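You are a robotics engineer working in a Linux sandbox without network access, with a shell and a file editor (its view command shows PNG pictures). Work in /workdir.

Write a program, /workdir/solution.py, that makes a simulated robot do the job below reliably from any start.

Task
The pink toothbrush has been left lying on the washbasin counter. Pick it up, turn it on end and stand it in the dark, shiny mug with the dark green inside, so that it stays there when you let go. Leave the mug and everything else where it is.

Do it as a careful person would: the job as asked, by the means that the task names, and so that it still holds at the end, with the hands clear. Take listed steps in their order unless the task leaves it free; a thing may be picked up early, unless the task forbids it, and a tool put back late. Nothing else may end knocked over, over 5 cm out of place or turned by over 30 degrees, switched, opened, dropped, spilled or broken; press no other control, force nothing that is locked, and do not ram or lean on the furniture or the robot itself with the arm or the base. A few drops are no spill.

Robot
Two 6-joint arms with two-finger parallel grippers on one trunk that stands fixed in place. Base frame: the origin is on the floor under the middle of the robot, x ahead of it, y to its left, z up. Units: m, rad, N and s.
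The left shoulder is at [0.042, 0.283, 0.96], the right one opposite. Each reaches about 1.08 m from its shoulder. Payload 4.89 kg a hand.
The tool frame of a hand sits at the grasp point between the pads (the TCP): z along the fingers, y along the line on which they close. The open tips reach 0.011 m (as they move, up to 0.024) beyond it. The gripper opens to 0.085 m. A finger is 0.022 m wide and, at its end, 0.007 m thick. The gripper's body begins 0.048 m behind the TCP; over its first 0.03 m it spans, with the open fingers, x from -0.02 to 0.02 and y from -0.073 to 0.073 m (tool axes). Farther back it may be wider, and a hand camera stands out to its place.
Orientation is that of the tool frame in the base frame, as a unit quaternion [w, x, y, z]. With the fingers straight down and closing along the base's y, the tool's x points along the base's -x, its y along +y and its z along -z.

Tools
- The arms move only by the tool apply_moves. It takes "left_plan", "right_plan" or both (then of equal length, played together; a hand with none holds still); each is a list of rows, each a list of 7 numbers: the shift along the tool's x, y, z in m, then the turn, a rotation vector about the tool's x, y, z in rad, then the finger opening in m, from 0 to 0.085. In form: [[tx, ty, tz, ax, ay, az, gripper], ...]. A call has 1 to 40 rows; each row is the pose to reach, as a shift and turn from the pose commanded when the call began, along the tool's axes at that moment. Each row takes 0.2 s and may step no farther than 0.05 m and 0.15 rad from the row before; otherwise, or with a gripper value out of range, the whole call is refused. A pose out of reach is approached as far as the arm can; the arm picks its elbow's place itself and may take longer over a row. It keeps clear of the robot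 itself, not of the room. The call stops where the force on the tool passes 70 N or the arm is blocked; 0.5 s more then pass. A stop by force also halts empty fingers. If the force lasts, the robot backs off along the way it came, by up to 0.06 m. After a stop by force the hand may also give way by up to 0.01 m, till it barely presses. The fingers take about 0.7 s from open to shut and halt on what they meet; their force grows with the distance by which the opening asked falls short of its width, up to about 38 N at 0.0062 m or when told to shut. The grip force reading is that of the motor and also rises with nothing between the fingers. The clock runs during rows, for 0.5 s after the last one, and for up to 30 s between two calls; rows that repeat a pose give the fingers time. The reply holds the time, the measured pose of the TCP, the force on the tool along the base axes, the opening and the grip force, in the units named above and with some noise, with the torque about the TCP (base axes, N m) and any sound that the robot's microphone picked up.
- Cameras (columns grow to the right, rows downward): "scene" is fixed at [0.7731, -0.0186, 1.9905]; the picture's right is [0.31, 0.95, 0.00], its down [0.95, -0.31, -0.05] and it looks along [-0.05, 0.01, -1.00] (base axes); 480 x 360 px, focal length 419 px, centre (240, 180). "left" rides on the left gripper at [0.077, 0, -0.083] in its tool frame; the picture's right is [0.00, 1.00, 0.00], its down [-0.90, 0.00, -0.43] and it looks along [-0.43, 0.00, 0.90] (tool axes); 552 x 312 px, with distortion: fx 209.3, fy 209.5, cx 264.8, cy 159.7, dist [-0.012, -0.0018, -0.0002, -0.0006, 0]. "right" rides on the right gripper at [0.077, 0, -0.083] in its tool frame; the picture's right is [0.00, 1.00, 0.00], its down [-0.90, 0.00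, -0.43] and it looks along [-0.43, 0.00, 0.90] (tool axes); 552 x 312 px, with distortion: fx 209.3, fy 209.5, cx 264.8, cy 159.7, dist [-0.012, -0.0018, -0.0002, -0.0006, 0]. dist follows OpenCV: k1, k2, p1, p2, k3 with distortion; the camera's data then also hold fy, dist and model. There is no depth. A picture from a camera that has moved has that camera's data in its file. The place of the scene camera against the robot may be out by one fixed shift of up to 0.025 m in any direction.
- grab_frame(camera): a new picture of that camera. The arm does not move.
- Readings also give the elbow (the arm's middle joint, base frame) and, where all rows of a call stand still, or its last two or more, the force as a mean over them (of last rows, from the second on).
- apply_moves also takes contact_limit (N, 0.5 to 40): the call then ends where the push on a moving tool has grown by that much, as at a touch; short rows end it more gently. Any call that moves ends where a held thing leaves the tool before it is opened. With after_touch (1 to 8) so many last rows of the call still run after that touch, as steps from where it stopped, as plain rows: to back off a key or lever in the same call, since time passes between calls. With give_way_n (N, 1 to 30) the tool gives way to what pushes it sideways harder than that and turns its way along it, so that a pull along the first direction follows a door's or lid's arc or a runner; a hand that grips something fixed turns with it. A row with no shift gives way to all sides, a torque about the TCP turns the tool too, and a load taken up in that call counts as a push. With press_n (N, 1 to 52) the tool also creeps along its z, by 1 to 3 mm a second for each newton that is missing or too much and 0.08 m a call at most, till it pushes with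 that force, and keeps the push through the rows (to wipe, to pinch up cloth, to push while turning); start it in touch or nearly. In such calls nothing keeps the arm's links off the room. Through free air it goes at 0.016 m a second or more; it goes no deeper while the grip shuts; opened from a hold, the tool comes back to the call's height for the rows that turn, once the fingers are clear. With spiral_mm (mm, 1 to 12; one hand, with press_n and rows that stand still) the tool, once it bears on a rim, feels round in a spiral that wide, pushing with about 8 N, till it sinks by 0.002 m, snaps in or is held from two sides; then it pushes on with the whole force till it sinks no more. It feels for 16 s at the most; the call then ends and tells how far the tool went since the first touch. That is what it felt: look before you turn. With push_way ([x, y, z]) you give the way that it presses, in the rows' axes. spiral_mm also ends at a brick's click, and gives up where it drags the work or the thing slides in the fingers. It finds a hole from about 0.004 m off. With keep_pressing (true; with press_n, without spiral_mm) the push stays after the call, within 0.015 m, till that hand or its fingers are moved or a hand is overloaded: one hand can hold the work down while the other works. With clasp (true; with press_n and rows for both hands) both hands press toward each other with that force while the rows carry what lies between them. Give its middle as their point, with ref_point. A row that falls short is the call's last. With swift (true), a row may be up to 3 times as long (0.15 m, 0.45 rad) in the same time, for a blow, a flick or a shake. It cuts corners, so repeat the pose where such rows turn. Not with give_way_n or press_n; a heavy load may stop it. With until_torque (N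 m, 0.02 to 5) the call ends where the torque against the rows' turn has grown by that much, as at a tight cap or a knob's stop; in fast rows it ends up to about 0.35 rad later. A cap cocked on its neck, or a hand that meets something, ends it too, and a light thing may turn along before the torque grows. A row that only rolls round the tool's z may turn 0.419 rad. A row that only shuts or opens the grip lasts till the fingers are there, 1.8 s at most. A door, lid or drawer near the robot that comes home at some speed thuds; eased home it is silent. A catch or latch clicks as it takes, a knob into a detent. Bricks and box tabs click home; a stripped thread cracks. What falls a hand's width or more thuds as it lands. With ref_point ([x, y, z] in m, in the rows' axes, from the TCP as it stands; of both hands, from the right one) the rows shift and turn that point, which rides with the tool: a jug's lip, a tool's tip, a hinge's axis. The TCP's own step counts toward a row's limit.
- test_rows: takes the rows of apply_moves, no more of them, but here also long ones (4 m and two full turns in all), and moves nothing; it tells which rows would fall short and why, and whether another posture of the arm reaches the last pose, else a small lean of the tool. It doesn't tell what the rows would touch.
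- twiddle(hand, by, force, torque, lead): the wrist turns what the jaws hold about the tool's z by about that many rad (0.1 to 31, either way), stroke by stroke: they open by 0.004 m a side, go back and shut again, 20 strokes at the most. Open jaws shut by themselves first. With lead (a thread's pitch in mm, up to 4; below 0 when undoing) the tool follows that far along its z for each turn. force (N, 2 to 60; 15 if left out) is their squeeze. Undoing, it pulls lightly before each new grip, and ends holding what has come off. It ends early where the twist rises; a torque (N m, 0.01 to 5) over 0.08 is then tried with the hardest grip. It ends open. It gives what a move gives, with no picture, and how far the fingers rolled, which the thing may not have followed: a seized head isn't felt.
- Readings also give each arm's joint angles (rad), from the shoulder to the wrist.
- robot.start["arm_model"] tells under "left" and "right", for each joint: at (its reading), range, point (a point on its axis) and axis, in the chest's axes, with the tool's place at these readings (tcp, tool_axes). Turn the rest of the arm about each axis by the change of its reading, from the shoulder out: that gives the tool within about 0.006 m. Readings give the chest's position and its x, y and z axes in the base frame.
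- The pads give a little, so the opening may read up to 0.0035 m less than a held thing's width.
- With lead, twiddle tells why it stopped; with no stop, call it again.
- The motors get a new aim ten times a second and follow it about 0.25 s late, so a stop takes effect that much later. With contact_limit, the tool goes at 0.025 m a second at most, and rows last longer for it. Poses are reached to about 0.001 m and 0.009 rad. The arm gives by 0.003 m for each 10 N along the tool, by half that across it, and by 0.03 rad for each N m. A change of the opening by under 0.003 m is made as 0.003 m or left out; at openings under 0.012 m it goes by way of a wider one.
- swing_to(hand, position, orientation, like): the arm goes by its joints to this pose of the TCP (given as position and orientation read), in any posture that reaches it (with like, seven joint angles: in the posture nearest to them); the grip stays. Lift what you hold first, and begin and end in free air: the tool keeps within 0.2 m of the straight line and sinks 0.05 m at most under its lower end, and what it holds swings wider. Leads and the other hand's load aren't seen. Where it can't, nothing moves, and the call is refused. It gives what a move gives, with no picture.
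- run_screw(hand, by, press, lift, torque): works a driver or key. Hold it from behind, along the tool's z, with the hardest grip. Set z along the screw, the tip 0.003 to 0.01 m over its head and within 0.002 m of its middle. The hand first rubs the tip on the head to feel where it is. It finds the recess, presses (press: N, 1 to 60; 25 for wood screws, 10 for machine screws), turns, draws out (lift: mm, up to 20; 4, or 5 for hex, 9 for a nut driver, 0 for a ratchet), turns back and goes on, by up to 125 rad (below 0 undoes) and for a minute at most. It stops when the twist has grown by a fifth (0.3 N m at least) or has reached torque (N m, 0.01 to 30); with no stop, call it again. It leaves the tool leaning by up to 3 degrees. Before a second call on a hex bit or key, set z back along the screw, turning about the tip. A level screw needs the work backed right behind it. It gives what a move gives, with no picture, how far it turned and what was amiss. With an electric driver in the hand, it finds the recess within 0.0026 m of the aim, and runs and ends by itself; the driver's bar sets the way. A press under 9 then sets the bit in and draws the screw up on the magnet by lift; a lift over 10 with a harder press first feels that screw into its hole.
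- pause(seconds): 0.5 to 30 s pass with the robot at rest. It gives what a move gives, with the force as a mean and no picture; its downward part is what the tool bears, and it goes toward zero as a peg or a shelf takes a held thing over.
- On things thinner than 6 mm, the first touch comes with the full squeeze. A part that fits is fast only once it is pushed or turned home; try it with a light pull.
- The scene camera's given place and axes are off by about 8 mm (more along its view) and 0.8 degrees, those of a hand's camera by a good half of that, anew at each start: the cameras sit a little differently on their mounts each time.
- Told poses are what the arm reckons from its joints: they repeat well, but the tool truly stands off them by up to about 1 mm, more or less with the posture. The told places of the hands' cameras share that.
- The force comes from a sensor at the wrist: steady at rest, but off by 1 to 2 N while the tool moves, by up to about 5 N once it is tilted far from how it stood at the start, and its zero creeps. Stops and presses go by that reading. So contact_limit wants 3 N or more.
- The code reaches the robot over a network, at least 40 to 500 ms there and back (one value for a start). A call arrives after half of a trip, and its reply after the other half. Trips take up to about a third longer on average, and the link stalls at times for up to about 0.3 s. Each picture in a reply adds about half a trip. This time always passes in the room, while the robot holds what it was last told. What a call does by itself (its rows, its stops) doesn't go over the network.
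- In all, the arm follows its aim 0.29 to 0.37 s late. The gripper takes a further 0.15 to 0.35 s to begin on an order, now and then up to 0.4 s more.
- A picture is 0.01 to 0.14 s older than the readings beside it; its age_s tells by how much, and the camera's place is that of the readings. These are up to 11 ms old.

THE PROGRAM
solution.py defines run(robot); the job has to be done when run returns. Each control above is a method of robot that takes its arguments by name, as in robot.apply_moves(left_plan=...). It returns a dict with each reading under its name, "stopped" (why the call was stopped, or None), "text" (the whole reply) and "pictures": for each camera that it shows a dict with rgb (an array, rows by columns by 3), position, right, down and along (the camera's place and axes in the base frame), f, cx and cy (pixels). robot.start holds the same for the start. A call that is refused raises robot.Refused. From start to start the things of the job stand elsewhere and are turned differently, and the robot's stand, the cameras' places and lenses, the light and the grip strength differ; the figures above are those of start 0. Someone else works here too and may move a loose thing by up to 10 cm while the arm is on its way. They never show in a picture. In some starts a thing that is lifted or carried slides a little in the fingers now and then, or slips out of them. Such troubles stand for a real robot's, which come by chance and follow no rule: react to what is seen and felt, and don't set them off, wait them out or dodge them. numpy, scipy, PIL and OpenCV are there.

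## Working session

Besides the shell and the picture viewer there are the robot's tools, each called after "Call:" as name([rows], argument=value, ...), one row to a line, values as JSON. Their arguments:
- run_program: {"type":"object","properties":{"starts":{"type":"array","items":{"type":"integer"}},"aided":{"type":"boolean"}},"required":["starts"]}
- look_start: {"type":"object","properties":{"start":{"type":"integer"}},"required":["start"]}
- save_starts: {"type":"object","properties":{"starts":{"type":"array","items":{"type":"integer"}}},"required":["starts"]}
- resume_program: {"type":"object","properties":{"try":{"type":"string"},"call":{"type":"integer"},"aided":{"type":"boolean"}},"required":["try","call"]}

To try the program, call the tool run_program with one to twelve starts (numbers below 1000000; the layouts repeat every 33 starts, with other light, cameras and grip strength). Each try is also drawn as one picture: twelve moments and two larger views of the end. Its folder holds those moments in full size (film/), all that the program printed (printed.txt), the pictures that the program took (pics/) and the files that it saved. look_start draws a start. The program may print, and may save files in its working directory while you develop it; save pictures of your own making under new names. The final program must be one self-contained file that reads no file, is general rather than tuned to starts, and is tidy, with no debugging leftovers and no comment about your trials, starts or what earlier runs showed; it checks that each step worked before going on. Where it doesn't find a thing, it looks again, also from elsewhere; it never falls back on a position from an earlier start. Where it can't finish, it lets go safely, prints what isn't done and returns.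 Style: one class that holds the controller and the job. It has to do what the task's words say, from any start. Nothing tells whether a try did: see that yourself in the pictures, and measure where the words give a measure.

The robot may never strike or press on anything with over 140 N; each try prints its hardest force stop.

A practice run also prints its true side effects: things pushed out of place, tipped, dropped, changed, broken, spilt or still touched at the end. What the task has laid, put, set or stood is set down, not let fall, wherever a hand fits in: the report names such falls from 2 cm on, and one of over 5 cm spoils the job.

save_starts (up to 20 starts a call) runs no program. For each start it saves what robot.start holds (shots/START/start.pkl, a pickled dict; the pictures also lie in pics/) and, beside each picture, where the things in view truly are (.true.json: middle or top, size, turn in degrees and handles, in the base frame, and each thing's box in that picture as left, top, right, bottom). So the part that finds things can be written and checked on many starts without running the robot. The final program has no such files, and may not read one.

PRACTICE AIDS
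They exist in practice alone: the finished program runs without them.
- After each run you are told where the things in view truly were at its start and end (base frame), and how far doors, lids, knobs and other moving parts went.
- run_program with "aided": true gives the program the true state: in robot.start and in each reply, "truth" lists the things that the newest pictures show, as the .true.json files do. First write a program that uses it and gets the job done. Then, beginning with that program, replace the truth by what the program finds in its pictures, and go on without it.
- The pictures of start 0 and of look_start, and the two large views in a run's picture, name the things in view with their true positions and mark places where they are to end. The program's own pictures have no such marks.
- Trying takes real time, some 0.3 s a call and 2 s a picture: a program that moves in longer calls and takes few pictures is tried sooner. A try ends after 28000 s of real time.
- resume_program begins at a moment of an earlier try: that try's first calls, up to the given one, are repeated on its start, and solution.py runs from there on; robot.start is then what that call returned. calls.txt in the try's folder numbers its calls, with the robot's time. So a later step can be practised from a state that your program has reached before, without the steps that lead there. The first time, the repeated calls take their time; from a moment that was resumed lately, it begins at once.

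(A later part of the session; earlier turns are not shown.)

```bash
cd /workdir && cat dev/top.py
```

```text
"""Stands the pink toothbrush, handle down, in the mug on the washbasin counter."""
import contextlib
import itertools
from collections import namedtuple

import cv2
import numpy as np
from scipy.optimize import minimize
from scipy.spatial import cKDTree
from scipy.spatial.transform import Rotation, Slerp

UP = np.array([0.0, 0.0, 1.0])
HANDS = ("left", "right")

# The washstand's measures in its own frame: the origin is on the floor under the middle of the
# basin, x points to the mirror, y along the counter to the side wall. Its place is found by sight.
COUNTER_TOP = 0.837
COUNTER_X = (-0.215, 0.185)
COUNTER_Y = (-0.415, 0.395)
BASIN_RADII = np.array([0.175, 0.232])
BASIN_LIP = 0.012
BOWL_MIDDLE = np.array([-0.027, 0.0])
BOWL_RADII = np.array([0.125, 0.205])
BOWL_DEPTH = 0.125
KEEP_OUT = np.array([                               # lower and upper corners
    [[0.200, -2.00, 0], [0.500, 1.00, 3.00]],       # mirror wall
    [[-1.50, 0.415, 0], [0.500, 1.00, 3.00]],       # side wall
    [[0.180, -0.42, 0], [0.300, 0.42, 1.02]],       # back ledge with the vials
    [[-0.215, 0.39, 0], [0.200, 0.42, 0.90]],       # side ledge
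    [[0.015, -0.03, 0.885], [0.19, 0.035, 0.975]],  # tap
    [[0.100, -0.03, 0], [0.190, 0.125, 0.89]],      # tap's foot and soap
    [[0.085, -0.40, 0], [0.175, -0.24, 0.885]],     # dish
    [[-0.035, 0.23, 0], [0.030, 0.29, 0.96]],       # clear jar
    [[-0.020, 0.28, 0], [0.190, 0.40, 1.00]],       # bottles
    [[0.105, 0.17, 0], [0.190, 0.40, 1.01]],        # bottle and tray
    [[0.060, -0.95, 0], [0.250, -0.59, 1.13]],      # cleaners on the cistern
    [[-0.050, -0.95, 0], [0.250, -0.47, 0.88]],     # cistern and raised toilet lid
])

TRUNK = np.array([                                  # the robot's own, in the base frame
    [[-0.10, -0.55, 0], [0.18, 0.55, 0.82]],
    [[-0.10, -0.05, 0], [0.12, 0.05, 2.00]],
    [[-0.02, 0.34, 0], [0.14, 0.50, 1.03]],
    [[-0.02, -0.50, 0], [0.14, -0.34, 1.03]],
])

BRUSH_LENGTH = 0.184
PINK_LENGTH = 0.154
BRUSH_PROFILE = ([0, 0.055, 0.11, 0.154], [0.004, 0.007, 0.006, 0.0025])  # half width along the handle
BRUSH_AXIS_HEIGHT = 0.005
BRUSH_BALANCE = 0.08      # from the handle's end
NECK_GRIP = 0.128         # leaves the fingers above the rim when the brush stands in the mug
MUG_RADIUS = 0.047
MUG_BORE = 0.0435
MUG_HEIGHT = 0.100
MUG_FLOOR = 0.008
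FILLED_MUG = (0.088, 0.19)          # radius and height that the mug may take up with the brush in it
LEAN = np.radians(17)     # of the standing brush, toward the hand

FINGER_REACH = 0.024      # of the nearly shut finger tips beyond the TCP
FINGER_HALF_WIDTH = 0.011
PINCH = np.array([0, 0, 0.018])     # where the pads hold the brush
WIDE, AJAR, SHUT = 0.085, 0.034, 0.0
CAMERA_IN_TOOL = np.array([0.077, 0, -0.083])
CAMERA_PITCH = np.arctan2(0.43, 0.903)
CAMERA_AXES = np.array([[0, 1, 0], [-np.cos(CAMERA_PITCH), 0, -np.sin(CAMERA_PITCH)],
                        [-np.sin(CAMERA_PITCH), 0, np.cos(CAMERA_PITCH)]])
WRIST_TO_TCP = 0.242
STAND_OFF = 0.07
LIFT = 0.03
HOVER = MUG_HEIGHT + 0.03
EMPTY_GAP = 0.002
SNUG, PATH_MARGIN, ENOUGH_ROOM = 0.008, 0.025, 0.035

BRUSH_SEEN, STANDING_SEEN, MUG_SEEN, WASHSTAND_SEEN = 0.5, 0.5, 0.3, 0.4   # least match scores
ROUNDS = 14

Arm = namedtuple("Arm", "used at limits points axes tool")
Brush = namedtuple("Brush", "foot axis")                 # the handle's end and the way to the head
Grip = namedtuple("Grip", "station pitch roll skew camera_side")


class Setback(Exception):
    """A step did not work out; the job is taken up again from what is then seen."""


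# ---------------------------------------------------------------- geometry

def unit(vector):
    return np.asarray(vector, float) / np.linalg.norm(vector)


def reject(vector, axis):
    return vector - (vector @ axis) * axis


def turn(vector):
    return Rotation.from_rotvec(vector).as_matrix()


def turn_between(start, end):
    return Rotation.from_matrix(start[:3, :3].T @ end[:3, :3]).as_rotvec()


def angle_about(axis, start, end):
    start, end = reject(start, axis), reject(end, axis)
    return np.arctan2(np.cross(start, end) @ axis, start @ end)


def heading(yaw):
    return np.stack([np.cos(yaw), np.sin(yaw), np.zeros_like(yaw)], -1)


def make_pose(position, rotation):
    pose = np.eye(4)
    pose[:3, :3], pose[:3, 3] = rotation, position
    return pose


def level_pose(x, y, yaw):
    return make_pose([x, y, 0], turn(yaw * UP))


def axes_from(z, x):
    x = unit(reject(x, z))
    return np.column_stack([x, np.cross(z, x), z])


def shifted(pose, shift):
    return make_pose(pose[:3, 3] + shift, pose[:3, :3])


def backed_off(pose, distance):
    return shifted(pose, -distance * pose[:3, 2])


def apply(pose, points):
    return np.asarray(points) @ pose[:3, :3].T + pose[:3, 3]


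def carried(pose, brush):
    return Brush(apply(pose, brush.foot), pose[:3, :3] @ brush.axis)


def brush_point(brush, station):
    return brush.foot + np.multiply.outer(station, brush.axis)


def pink_ends(brush):
    return brush_point(brush, np.array([0, PINK_LENGTH]))


def brush_through(foot, neck):
    axis = unit(neck - foot)
    return Brush((foot + neck - PINK_LENGTH * axis) / 2, axis)


def level_grid(xs, ys, height):
    x, y = np.meshgrid(xs, ys, indexing="ij")
    return np.stack([x, y, np.full_like(x, height)], -1)


def bowl_radius(spots):
    """Below 1 for washstand-frame points over the bowl."""
    return np.linalg.norm((spots[..., :2] - BOWL_MIDDLE) / BOWL_RADII, axis=-1)


def basin_radius(spots):
    """Below 1 for washstand-frame points over the basin, lip included."""
    return np.linalg.norm(spots[..., :2] / BASIN_RADII, axis=-1)


def support_height(spots):
    """Height of the counter or of the bowl under washstand-frame points."""
    return COUNTER_TOP - BOWL_DEPTH * (1 - np.minimum(bowl_radius(spots), 1) ** 2.5)


def basin_surface():
    spots = level_grid(np.arange(-0.18, 0.18, 0.006), np.arange(-0.24, 0.24, 0.006), 0).reshape(-1, 3)
    spots = spots[basin_radius(spots) < 0.98]
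    spots[:, 2] = support_height(spots) + BASIN_LIP * np.minimum(bowl_radius(spots), 1) ** 4
    return cKDTree(spots)


def box_distance(boxes, points):
    beyond = np.maximum(boxes[:, None, 0] - points, points - boxes[:, None, 1])
    return np.linalg.norm(np.maximum(beyond, 0), axis=-1).min(0)


def sphere_gap(some, others):
    return (np.linalg.norm(some[:, None, :3] - others[:, :3], axis=-1) - some[:, 3:] - others[:, 3]).min()


def spaced(poses, shift_step, turn_step):
    """Evenly spaced poses along a path, without its first."""
    lengths = [max(np.linalg.norm(b[:3, 3] - a[:3, 3]) / shift_step, np.linalg.norm(turn_between(a, b)) / turn_step)
               for a, b in zip(poses, poses[1:])]
    marks = np.cumsum(np.maximum([0] + lengths, 1e-6))
    at = np.linspace(marks[0], marks[-1], int(np.ceil(marks[-1])) + 1)[1:]
    poses = np.array(poses)
    positions = np.column_stack([np.interp(at, marks, poses[:, i, 3]) for i in range(3)])
    rotations = Slerp(marks, Rotation.from_matrix(poses[:, :3, :3]))(at).as_matrix()
    return [make_pose(*pair) for pair in zip(positions, rotations)]


# ---------------------------------------------------------------- the arms

def other_hand(hand):
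    return HANDS[1 - HANDS.index(hand)]


def read_arm(model, chest):
    used = [i for i, axis in enumerate(model["axis"]) if np.any(axis)]
    axes = np.array([chest[:3, :3] @ unit(model["axis"][i]) for i in used])
    tool = make_pose(model["tcp"], Rotation.from_matrix(np.transpose(model["tool_axes"])).as_matrix())
    return Arm(used, np.array(model["at"])[used], np.array(model["range"])[used],
               apply(chest, np.array(model["point"])[used]), axes, chest @ tool)


def forward(arm, joints):
    """The tool's pose, and a point and the direction of each joint's axis."""
    motion, points, axes = np.eye(4), [], []
    for rotation, point, axis in zip(turn(arm.axes * (joints - arm.at)[:, None]), arm.points, arm.axes):
        points.append(apply(motion, point))
        axes.append(motion[:3, :3] @ axis)
        motion = motion @ make_pose(point - rotation @ point, rotation)
    return motion @ arm.tool, np.array(points), np.array(axes)


def inverse(arm, pose):
    """Joint angles for a tool pose with the elbow up and the wrist unflipped, or None."""
    base, shoulder, elbow, wrist = arm.points[:4]
    normal, tool_x, tool_z = arm.axes[1], arm.tool[:3, 0], arm.tool[:3, 2]
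    centre_at_rest, centre = backed_off(arm.tool, WRIST_TO_TCP)[:3, 3], backed_off(pose, WRIST_TO_TCP)[:3, 3]
    offset, spoke = (centre_at_rest - base) @ normal, reject(centre - base, arm.axes[0])
    if np.linalg.norm(spoke) < abs(offset) + 0.03:
        return None
    outward = unit(reject(reject(centre_at_rest - base, arm.axes[0]), normal))
    swing = angle_about(arm.axes[0], offset * normal + np.sqrt(spoke @ spoke - offset ** 2) * outward, spoke)
    unswing = turn(-swing * arm.axes[0])
    centre, x, z = base + unswing @ (centre - base), unswing @ pose[:3, 0], unswing @ pose[:3, 2]
    if abs(z @ normal) > 0.9:
        return None
    pitch = angle_about(normal, tool_z, z)
    pitched = turn(pitch * normal)
    span = reject(centre + pitched @ (wrist - centre_at_rest) - shoulder, normal)
    upper, fore = reject(elbow - shoulder, normal), reject(wrist - elbow, normal)
    a, b, c = np.linalg.norm([upper, fore, span], axis=1)
    if not abs(a - b) < c < a + b:
        return None
    raised = np.sign(angle_about(normal, upper + fore, upper)) * np.arccos((a * a + c * c - b * b) / (2 * a * c))
    new_upper = turn(raised * normal) @ span * a / c
    lift, reach = angle_about(normal, upper, new_upper), angle_about(normal, fore, span - new_upper)
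    sway = angle_about(arm.axes[4], tool_z, pitched.T @ z)
    roll = angle_about(arm.axes[5], tool_x, turn(-sway * arm.axes[4]) @ pitched.T @ x)
    in_plane = np.array([lift, reach - lift, pitch - reach]) * np.sign(arm.axes[1:4] @ normal)
    middle = arm.limits.mean(1)
    joints = (arm.at + [swing, *in_plane, sway, roll] - middle + np.pi) % (2 * np.pi) + middle - np.pi
    return joints if joint_slack(arm, joints) > 0.11 else None


def joint_slack(arm, joints):
    return np.minimum(joints - arm.limits[:, 0], arm.limits[:, 1] - joints).min()


def detours(arm, start, end):
    """Lists of postures by way of which an arm might go from one posture to another, the shortest first."""
    halfway = (start + end) / 2
    ways = []
    for rise in (0.04, 0.08, 0.12, 0.18):
        raised = [shifted(forward(arm, joints)[0], rise * UP) for joints in (start, halfway, end)]
        ways += [raised[:1], raised[1:2], raised[2:], raised[::2]]
    spread = np.random.default_rng(0).normal(size=(300, 6)) * np.linspace(0.1, 0.7, 300)[:, None]
    for number, change in enumerate(spread):
        pose = forward(arm, halfway + change)[0]
        ways.append([pose if number % 2 else make_pose(ways[number // 2 % 12][0][:3, 3], pose[:3, :3])])
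    ways = [[inverse(arm, pose) for pose in way] for way in ways]

    def length(way):
        postures = np.array([start, *way, end])
        places = np.array([forward(arm, joints)[0][:3, 3] for joints in postures])
        return (np.linalg.norm(np.diff(places, axis=0), axis=1).sum()
                + 0.1 * np.linalg.norm(np.diff(postures, axis=0), axis=1).sum())

    yield from sorted((way for way in ways if all(joints is not None for joints in way)), key=length)


def hand_spheres(opening):
    """Rows of x, y, z, radius in the tool frame; the first eight are the fingers' pads."""
    half = opening / 2
    pads = [[x, side * (half + 0.004), z, 0.006] for side in (-1, 1) for x in (-0.006, 0.006) for z in (0.018, 0.004)]
    links = [[0, side * y, z, radius] for side in (-1, 1)
             for y, z, radius in ((half + 0.006, -0.012, 0.013), (half + 0.012, -0.032, 0.016),
                                  (0.034 + half / 2, -0.06, 0.019))]
    body = [[0, 0, -0.085, 0.04], [0, 0, -0.125, 0.043], [0, 0, -0.17, 0.045], [0, 0, -0.21, 0.05],
            [*(CAMERA_IN_TOOL + [0.004, 0, -0.009]), 0.03]]
    return np.array(pads + links + body)


def arm_spheres(arm, joints, in_tool):
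    """Rows of x, y, z, radius: those that ride on the tool, then the links."""
    pose, points, axes = forward(arm, joints)
    centre = backed_off(pose, WRIST_TO_TCP)[:3, 3]
    elbow = points[1] + reject(points[2] - points[1], axes[1])
    links = [(points[1], elbow, 0.065, 7), (points[2], points[3], 0.055, 7),
             (points[3], points[4], 0.06, 3), (points[4], centre, 0.06, 2)]
    return np.vstack([np.column_stack([apply(pose, in_tool[:, :3]), in_tool[:, 3]])]
                     + [np.linspace([*a, radius], [*b, radius], count) for a, b, radius, count in links])


def grasp_pose(brush, grip):
    """Tool pose with the finger tips just under the brush; pitch leans the hand over the head."""
    axis = turn(grip.skew * UP) @ brush.axis
    down = turn(grip.roll * axis) @ unit(reject(-UP, axis))
    z = np.cos(grip.pitch) * down - np.sin(grip.pitch) * axis
    to_handle = unit(reject(-axis, z))
    lowest = FINGER_REACH * z - FINGER_HALF_WIDTH * np.clip(grip.pitch / 0.25, -1, 1) * to_handle
    position = brush_point(brush, grip.station) + (BRUSH_AXIS_HEIGHT - 0.001) * down - lowest
    return make_pose(position, axes_from(z, grip.camera_side * to_handle))


def as_held(tool, brush):
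    """A brush in the tool frame, as the closing fingers line it up."""
    brush = carried(np.linalg.inv(tool), brush)
    return Brush(brush.foot * [1, 0, 1], unit(brush.axis * [1, 0, 1]))


def holding_pose(held, brush, facing):
    """Tool pose that brings the held brush to a given place, the fingers pointing as near to facing as may be."""
    rotation = axes_from(brush.axis, facing) @ axes_from(held.axis, UP).T
    return make_pose(brush.foot - rotation @ held.foot, rotation)


# ---------------------------------------------------------------- cameras

def camera_axes(pic):
    return np.array([pic["right"], pic["down"], pic["along"]], float)


def remounted(pic, motion):
    """The same picture, its camera's place and axes corrected by a motion."""
    right, down, along = camera_axes(pic) @ motion[:3, :3].T
    return dict(pic, position=apply(motion, pic["position"]), right=right, down=down, along=along)


def project(pic, points):
    """Pixels of base-frame points; far outside the picture for points behind the camera."""
    k1, k2, p1, p2, k3 = pic.get("dist", np.zeros(5))
    local = (np.asarray(points) - pic["position"]) @ camera_axes(pic).T
    depth = np.maximum(local[..., 2], 1e-3)
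    x, y = local[..., 0] / depth, local[..., 1] / depth
    r2 = np.minimum(x * x + y * y, 3.0)
    scale = 1 + r2 * (k1 + r2 * (k2 + r2 * k3))
    u = pic["cx"] + pic["f"] * (x * scale + 2 * p1 * x * y + p2 * (r2 + 2 * x * x))
    v = pic["cy"] + pic.get("fy", pic["f"]) * (y * scale + p1 * (r2 + 2 * y * y) + 2 * p2 * x * y)
    return np.where(local[..., 2:] > 0.01, np.stack([u, v], -1), -1e4)


def sample(pic, image, points):
< truncated lines 360-374 >
...e the line about which its fingers are symmetric."""
    step, reach, most = 0.0005, 140, 56
    ys, zs = np.meshgrid(np.arange(-reach, reach + 1) * step, np.arange(-0.03, 0.018, 0.001))
    spots = apply(tool_of(pic), np.stack([np.full_like(ys, FINGER_HALF_WIDTH), ys, zs], -1))
    shade = np.log(cv2.GaussianBlur(pic["rgb"].mean(2), (0, 0), 1) + 10)
    edges = np.tanh(np.nan_to_num(np.gradient(sample(pic, shade, spots), axis=1)) / 0.1) * (abs(ys) > 0.008)
    mirrored = sum(np.convolve(row, row) for row in edges)[2 * reach - most:2 * reach + most + 1]
    return (mirrored.argmin() - most) * step / 2


def mean_seen(values):
    return np.nan_to_num(values).mean()


def triangulate(eyes, points):
    """The point nearest to the rays from the eyes through the points."""
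    across = [np.eye(3) - np.outer(unit(point - eye), unit(point - eye)) for eye, point in zip(eyes, points)]
    return np.linalg.solve(sum(across), sum(matrix @ eye for matrix, eye in zip(across, eyes)))


def climb(score, steps):
    """(score, parameters) at the peak near zero of a vectorised score, by ever finer grids."""
    best, steps = np.zeros(len(steps)), np.array(steps, float)
    lattice = np.array(list(itertools.product(range(-2, 3), repeat=len(steps))))
    for _ in range(6):
        trials = best + lattice * steps
        scores = score(trials)
        best, steps = trials[scores.argmax()], steps * 0.55
    return scores.max(), best


# ---------------------------------------------------------------- finding the washstand

def washstand_cue(pic):
    """Per pixel: how bright it is, and how much bluer than the picture's bright parts."""
    rgb = cv2.GaussianBlur(pic["rgb"].astype(np.float32), (0, 0), 0.8)
    grey = rgb.mean(2)
    bright = np.clip(grey / max(np.percentile(grey, 92), 1), 0, 1)
    blue = (rgb[..., 2] - rgb[..., 0]) / (grey + 20)
    blue = np.clip((blue - np.percentile(blue[bright >= 0.7 * bright.max()], 25)) / 0.2, 0, 1)
    return np.dstack([bright, blue * np.clip(2 * bright - 0.6, 0, 1)])


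def spot_washstand(pic):
    """Rough pose of the washstand: a blue oval in a bright slab whose front faces the robot."""
    step = 0.0125
    grid = level_grid(np.arange(-0.6, 1.9, step), np.arange(-1.6, 1.6, step), COUNTER_TOP)
    cue = sample(pic, washstand_cue(pic), grid)
    bright, blue = np.nan_to_num(cue[..., 0] - 0.55), np.nan_to_num(cue[..., 1] - 0.4)
    span = np.arange(-40, 41) * step
    found = []
    for yaw in np.radians(np.arange(-180, 180, 5)):
        local = level_grid(span, span, 0) @ turn(yaw * UP)
        x, y = local[..., 0], local[..., 1]
        beside = (y > COUNTER_Y[0]) & (y < COUNTER_Y[1])
        slab = beside & (x > COUNTER_X[0]) & (x < COUNTER_X[1])
        floor = beside & (x <= COUNTER_X[0]) & (x > COUNTER_X[0] - 0.12)
        basin = basin_radius(local) < 1
        score = (cv2.filter2D(blue, -1, basin / basin.sum() - (slab & ~basin) / (slab & ~basin).sum())
                 + 0.5 * cv2.filter2D(bright, -1, slab / slab.sum() - floor / floor.sum()))
        score[(grid @ heading(yaw) < -COUNTER_X[0]) | (np.hypot(grid[..., 0], grid[..., 1]) > 1.3)] = -1
        x, y, _ = grid[np.unravel_index(score.argmax(), score.shape)]
        found.append((score.max(), x, y, yaw))
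    return level_pose(*max(found)[1:])


def fit_washstand(pic, guess):
    """(score, pose), refined on the basin's outline and the counter's two free edges."""
    cue = washstand_cue(pic)
    ring = heading(np.linspace(0, 2 * np.pi, 90, endpoint=False))
    front = level_grid([COUNTER_X[0]], np.linspace(*COUNTER_Y, 45), 0)[0]
    end = level_grid(np.linspace(*COUNTER_X, 25), [COUNTER_Y[0]], 0)[:, 0]
    outline = np.vstack([ring * [*BASIN_RADII, 0], front, end]) + COUNTER_TOP * UP
    inward = np.vstack([-ring, np.tile([1, 0, 0], (len(front), 1)), np.tile([0, 1, 0], (len(end), 1))])

    def misfit(place, reach):
        offsets = np.linspace(0.2, 1, 5)[:, None, None] * reach * inward
        pose = level_pose(*place)
        step = sample(pic, cue, apply(pose, outline + offsets)) - sample(pic, cue, apply(pose, outline - offsets))
        return -mean_seen(step[:, :len(ring), 1]) - mean_seen(step[:, len(ring):, 0])

    place = np.array([*guess[:2, 3], np.arctan2(guess[1, 0], guess[0, 0])])
    for reach in (0.05, 0.015):
        simplex = place + np.vstack([np.zeros(3), np.diag([0.5, 0.5, 1.5]) * reach])
        result = minimize(misfit, place, args=(reach,), method="Nelder-Mead",
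                          options={"initial_simplex": simplex, "xatol": 3e-4, "fatol": 1e-3})
        place = result.x
    return -result.fun, level_pose(*place)


def tints(pic, stand):
    """Per pixel: log red/green, log blue/green and brightness, all relative to the bare counter."""
    rgb = cv2.GaussianBlur(pic["rgb"].astype(np.float32), (0, 0), 0.6)
    spots = level_grid(np.linspace(*COUNTER_X, 30), np.linspace(*COUNTER_Y, 60), COUNTER_TOP)
    bare = sample(pic, rgb, apply(stand, spots))[basin_radius(spots) > 1.05]
    bare = bare[np.nan_to_num(bare).mean(1) > 0.4 * np.percentile(rgb, 90)]
    if len(bare) < 100:
        bare = rgb.reshape(-1, 3)
    white = np.median(bare[bare.mean(1) >= np.median(bare.mean(1))], axis=0)
    logs = np.log(rgb / np.maximum(white, 1) + 0.06)
    return logs[..., 0] - logs[..., 1], logs[..., 2] - logs[..., 1], np.exp(logs.mean(2))


# ---------------------------------------------------------------- finding the mug

def spot_mug(pic, stand):
    """(score, middle of the rim) of the best dark green opening of the mug's size over the counter."""
    red, blue, light = tints(pic, stand)
    green = np.minimum.reduce([-red, 0.25 + 2 * (blue - red), 0.12 - 3 * blue])
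    green = np.clip(green / 0.3, 0, 1) * np.clip((0.65 - light) / 0.2, 0, 1)
    cue = green + 0.3 * np.clip((0.55 - light) / 0.2, 0, 1) * (cv2.dilate(green, np.ones((15, 15))) > 0.5)
    step = 0.003
    grid = apply(stand, level_grid(np.arange(COUNTER_X[0] - 0.1, COUNTER_X[1] + 0.06, step),
                                   np.arange(COUNTER_Y[0] - 0.06, COUNTER_Y[1] + 0.1, step),
                                   COUNTER_TOP + MUG_HEIGHT))
    span = np.arange(-21, 22) * step
    radius = np.hypot(*np.meshgrid(span, span))
    inside, around = radius < MUG_BORE, (radius > MUG_RADIUS) & (radius < MUG_RADIUS + 0.015)
    score = cv2.filter2D(np.nan_to_num(sample(pic, cue, grid)), -1, inside / inside.sum() - around / around.sum())
    start = grid[np.unravel_index(score.argmax(), score.shape)]
    ring = heading(np.linspace(0, 2 * np.pi, 72, endpoint=False))
    offsets = np.linspace(0.0005, 0.006, 5)[:, None, None]
    sight = start - pic["position"]
    ahead = unit(reject(sight, UP))
    ways = np.array([ahead, np.cross(UP, ahead), sight / max(abs(sight[2]), 0.01)])

    def rim_contrast(changes):
        middles = (start + changes @ ways)[:, None, None]
        contrast = (sample(pic, cue, middles + (MUG_BORE - offsets) * ring)
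                    - sample(pic, cue, middles + (MUG_BORE + offsets) * ring))
        return np.nan_to_num(contrast).mean((1, 2)) - 300 * changes[:, 2] ** 2

    sharpness, change = climb(rim_contrast, [0.004, 0.004, 0.002])
    return min(score.max(), sharpness), start + reject(change @ ways, UP)


# ---------------------------------------------------------------- finding the brush

def pinkness(pic, stand, darkest=0.13):
    """Per pixel: how pink it is, like the handle."""
    red, blue, light = tints(pic, stand)
    pink = np.minimum.reduce([red + blue, 2.5 * red, 2.5 * blue + 0.15])
    return np.maximum(pink, -0.02) * np.clip((light - darkest) / 0.1, 0, 1)


def ridge(pic, pink, feet, axes, stations):
    """How far pink stands out from both sides, -1 to 1, at stations along supposed brushes."""
    middle = feet[:, None] + stations[:, None] * axes[:, None]
    across = np.cross(axes[:, None], middle - pic["position"])
    across /= np.linalg.norm(across, axis=-1, keepdims=True)
    pixel = np.linalg.norm(middle - pic["position"], axis=-1, keepdims=True) / pic["f"]
    half = np.interp(stations, *BRUSH_PROFILE, left=0.004, right=0.005)[:, None]

    def lanes(offsets):
        return np.mean([sample(pic, pink, middle + offset * across) for offset in offsets], 0)

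    core = lanes([k * half for k in (-0.8, -0.4, 0, 0.4, 0.8)])
    sides = [lanes([side * (half + 0.001 + k * pixel) for k in (1.5, 3)]) for side in (-1, 1)]
    return np.nan_to_num(np.tanh((core - np.maximum(*sides)) / 0.1))


def handle_match(pic, pink, feet, axes):
    """Scores of supposed brushes: pink along the handle and nowhere beyond it."""
    stations = np.arange(-0.015, BRUSH_LENGTH, 0.002)
    streak = ridge(pic, pink, feet, axes, stations)
    handle = (stations > 0) & (stations < PINK_LENGTH)
    return (streak[:, handle].sum(1) - np.maximum(streak[:, ~handle], 0).sum(1)) / handle.sum()


def head_match(pic, stand, brush):
    """How far the head stands out from the ground, whichever side is up; blue tufts add to that."""
    red, blue, light = tints(pic, stand)
    tone = np.dstack([(blue - red) * np.clip((light - 0.13) / 0.1, 0, 1) / 0.08, np.log(light) / 0.6])
    middle = brush_point(brush, np.arange(PINK_LENGTH + 0.003, BRUSH_LENGTH + 0.003, 0.001))
    across = unit(np.cross(brush.axis, middle[0] - pic["position"]))
    patch = sample(pic, tone, middle + np.linspace(-0.016, 0.016, 17)[:, None, None] * across)
    one_side, core, other_side = patch[:-12], patch[6:-6], patch[12:]
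    odd = core - np.clip(core, np.minimum(one_side, other_side), np.maximum(one_side, other_side))
    tufts = np.maximum(core[:, 4:-4, 0] - np.maximum(core[:, :-8, 0], core[:, 8:, 0]), 0)
    return sum(np.nan_to_num(np.tanh(cue)).mean(1).max() for cue in (np.linalg.norm(odd, axis=-1), tufts))


def fit_brush(pic, pink, brush):
    """(score, brush) near a guess; its slope stays, its distance follows from its apparent length."""
    middle = brush_point(brush, PINK_LENGTH / 2)
    sight = middle - pic["position"]

    def moved(change):
        axes = turn(np.outer(change[:, 2], UP)) @ brush.axis
        middles = middle + change[:, :3] * [1, 1, 0] + np.outer(change[:, 3], sight)
        return middles - axes * PINK_LENGTH / 2, axes

    score, change = climb(lambda trials: handle_match(pic, pink, *moved(trials)), [0.003, 0.003, 0.03, 0.025])
    feet, axes = moved(change[None])
    return score, Brush(feet[0], axes[0])


def spot_brush(pic, stand):
    """(score, lead over the same brush end for end, brush) of the best match on the counter or in the bowl."""
    pink = pinkness(pic, stand)
    step = 0.003
    spots = level_grid(np.arange(COUNTER_X[0] - 0.13, COUNTER_X[1] + 0.11, step),
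                       np.arange(COUNTER_Y[0] - 0.13, COUNTER_Y[1] + 0.11, step), 0)
    spots[..., 2] = support_height(spots) + BRUSH_AXIS_HEIGHT
    on_counter = ((spots[..., :2] > [COUNTER_X[0] - 0.02, COUNTER_Y[0] - 0.02])
                  & (spots[..., :2] < [COUNTER_X[1], COUNTER_Y[1]])).all(-1)
    plan_view = np.tanh(np.nan_to_num(sample(pic, pink, apply(stand, spots))) / 0.1)
    span = np.arange(-30, 31) * step
    found = []
    for yaw in np.radians(np.arange(0, 180, 4)):
        local = level_grid(span, span, 0) @ turn(yaw * UP)
        lanes = [(abs(local[..., 0]) < PINK_LENGTH / 2) & (abs(local[..., 1] - off) < 0.005)
                 for off in (0, -0.016, 0.016)]
        core, one_side, other_side = (cv2.filter2D(plan_view, -1, lane / lane.sum()) for lane in lanes)
        score = np.where(on_counter, core - np.maximum(one_side, other_side), -1)
        found.append((score.max(), yaw, spots[np.unravel_index(score.argmax(), score.shape)]))
    _, yaw, middle = max(found, key=lambda item: item[0])
    fits = []
    for axis in (heading(yaw), -heading(yaw)):
        score, brush = fit_brush(pic, pink, carried(stand, Brush(middle - axis * PINK_LENGTH / 2, axis)))
        fits.append((score + head_match(pic, stand, brush), score, brush))
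    (worse, _, _), (better, score, brush) = sorted(fits, key=lambda item: item[0])
    return score, better - worse, brush


def at_heights(pic, brush, heights):
    """A sighted brush, the ends of its pink part moved along their rays to the heights they are known to have."""
    rays = pink_ends(brush) - pic["position"]
    return brush_through(*(pic["position"] + rays * ((heights - pic["position"][2]) / rays[:, 2])[:, None]))


def cross_sightings(sightings):
    """The brush from two sightings (lead, eye, brush) from different sides; None if they don't agree."""
    (_, eye, brush), (_, other_eye, other) = sorted(sightings, key=lambda sighting: -sighting[0])
    other_ends = pink_ends(other)[::1 if brush.axis @ other.axis > 0 else -1]
    foot, neck = (triangulate((eye, other_eye), ends) for ends in zip(pink_ends(brush), other_ends))
    return brush_through(foot, neck) if abs(np.linalg.norm(neck - foot) - PINK_LENGTH) < 0.02 else None


def standing_match(pic, stand, rim):
    """Score of the best match among brushes that stand on the mug's floor and lean on its rim."""
    ring = heading(np.radians(np.arange(0, 360, 4)))
    feet = np.vstack([0.038 * ring[::5], 0.02 * ring[::10], np.zeros(3)]) + (MUG_FLOOR - MUG_HEIGHT) * UP
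    axes = ((MUG_BORE - 0.005) * ring[:, None] - feet).reshape(-1, 3)
    axes /= np.linalg.norm(axes, axis=1, keepdims=True)
    streaks = ridge(pic, pinkness(pic, stand, darkest=0.04), rim + np.tile(feet, (len(ring), 1)), axes,
                    np.arange(0.1, PINK_LENGTH, 0.002))
    return streaks.mean(1).max()


def pink_rows(pic, stand):
    """First and last row of the pink streak that a held brush makes up the middle of its hand's picture."""
    pink = cv2.blur(pinkness(pic, stand, darkest=0.04), (5, 1))
    streaks = pink - np.maximum(np.roll(pink, 24, 1), np.roll(pink, -24, 1))
    streaks = streaks[:, int(pic["cx"]) - 18:int(pic["cx"]) + 19]
    streak = streaks[:, streaks.sum(0).argmax()]
    evidence = np.clip(streak / max(0.25 * np.percentile(streak, 75), 0.03) - 1, -0.5, 1)
    total = np.cumsum(np.pad(evidence, (1, 0)))
    last = (total - np.minimum.accumulate(total)).argmax()
    return np.array([total[:last + 1].argmin(), last])


def end_rows(pic, feet, axes):
    """The first and last row in which held brushes would show pink."""
    ends = apply(tool_of(pic), np.stack([feet, feet + PINK_LENGTH * axes], -2))
    return np.sort(np.clip(project(pic, ends)[..., 1], 0, len(pic["rgb"])), axis=-1)


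def refit_held(pic, held, rows):
    """The held brush, slid along itself and pivoted between the pads until its ends show in these rows."""
    def moved(changes):
        pivots = turn(np.outer(changes[:, 1], [0, 1, 0]))
        axes = pivots @ held.axis
        return PINCH + pivots @ (held.foot - PINCH) + changes[:, :1] * axes, axes

    _, change = climb(lambda changes: -abs(end_rows(pic, *moved(changes)) - rows) @ [1, 0.5]
                      - abs(changes) @ [200, 30], [0.015, 0.3])
    feet, axes = moved(change[None])
    return Brush(feet[0], axes[0])
```

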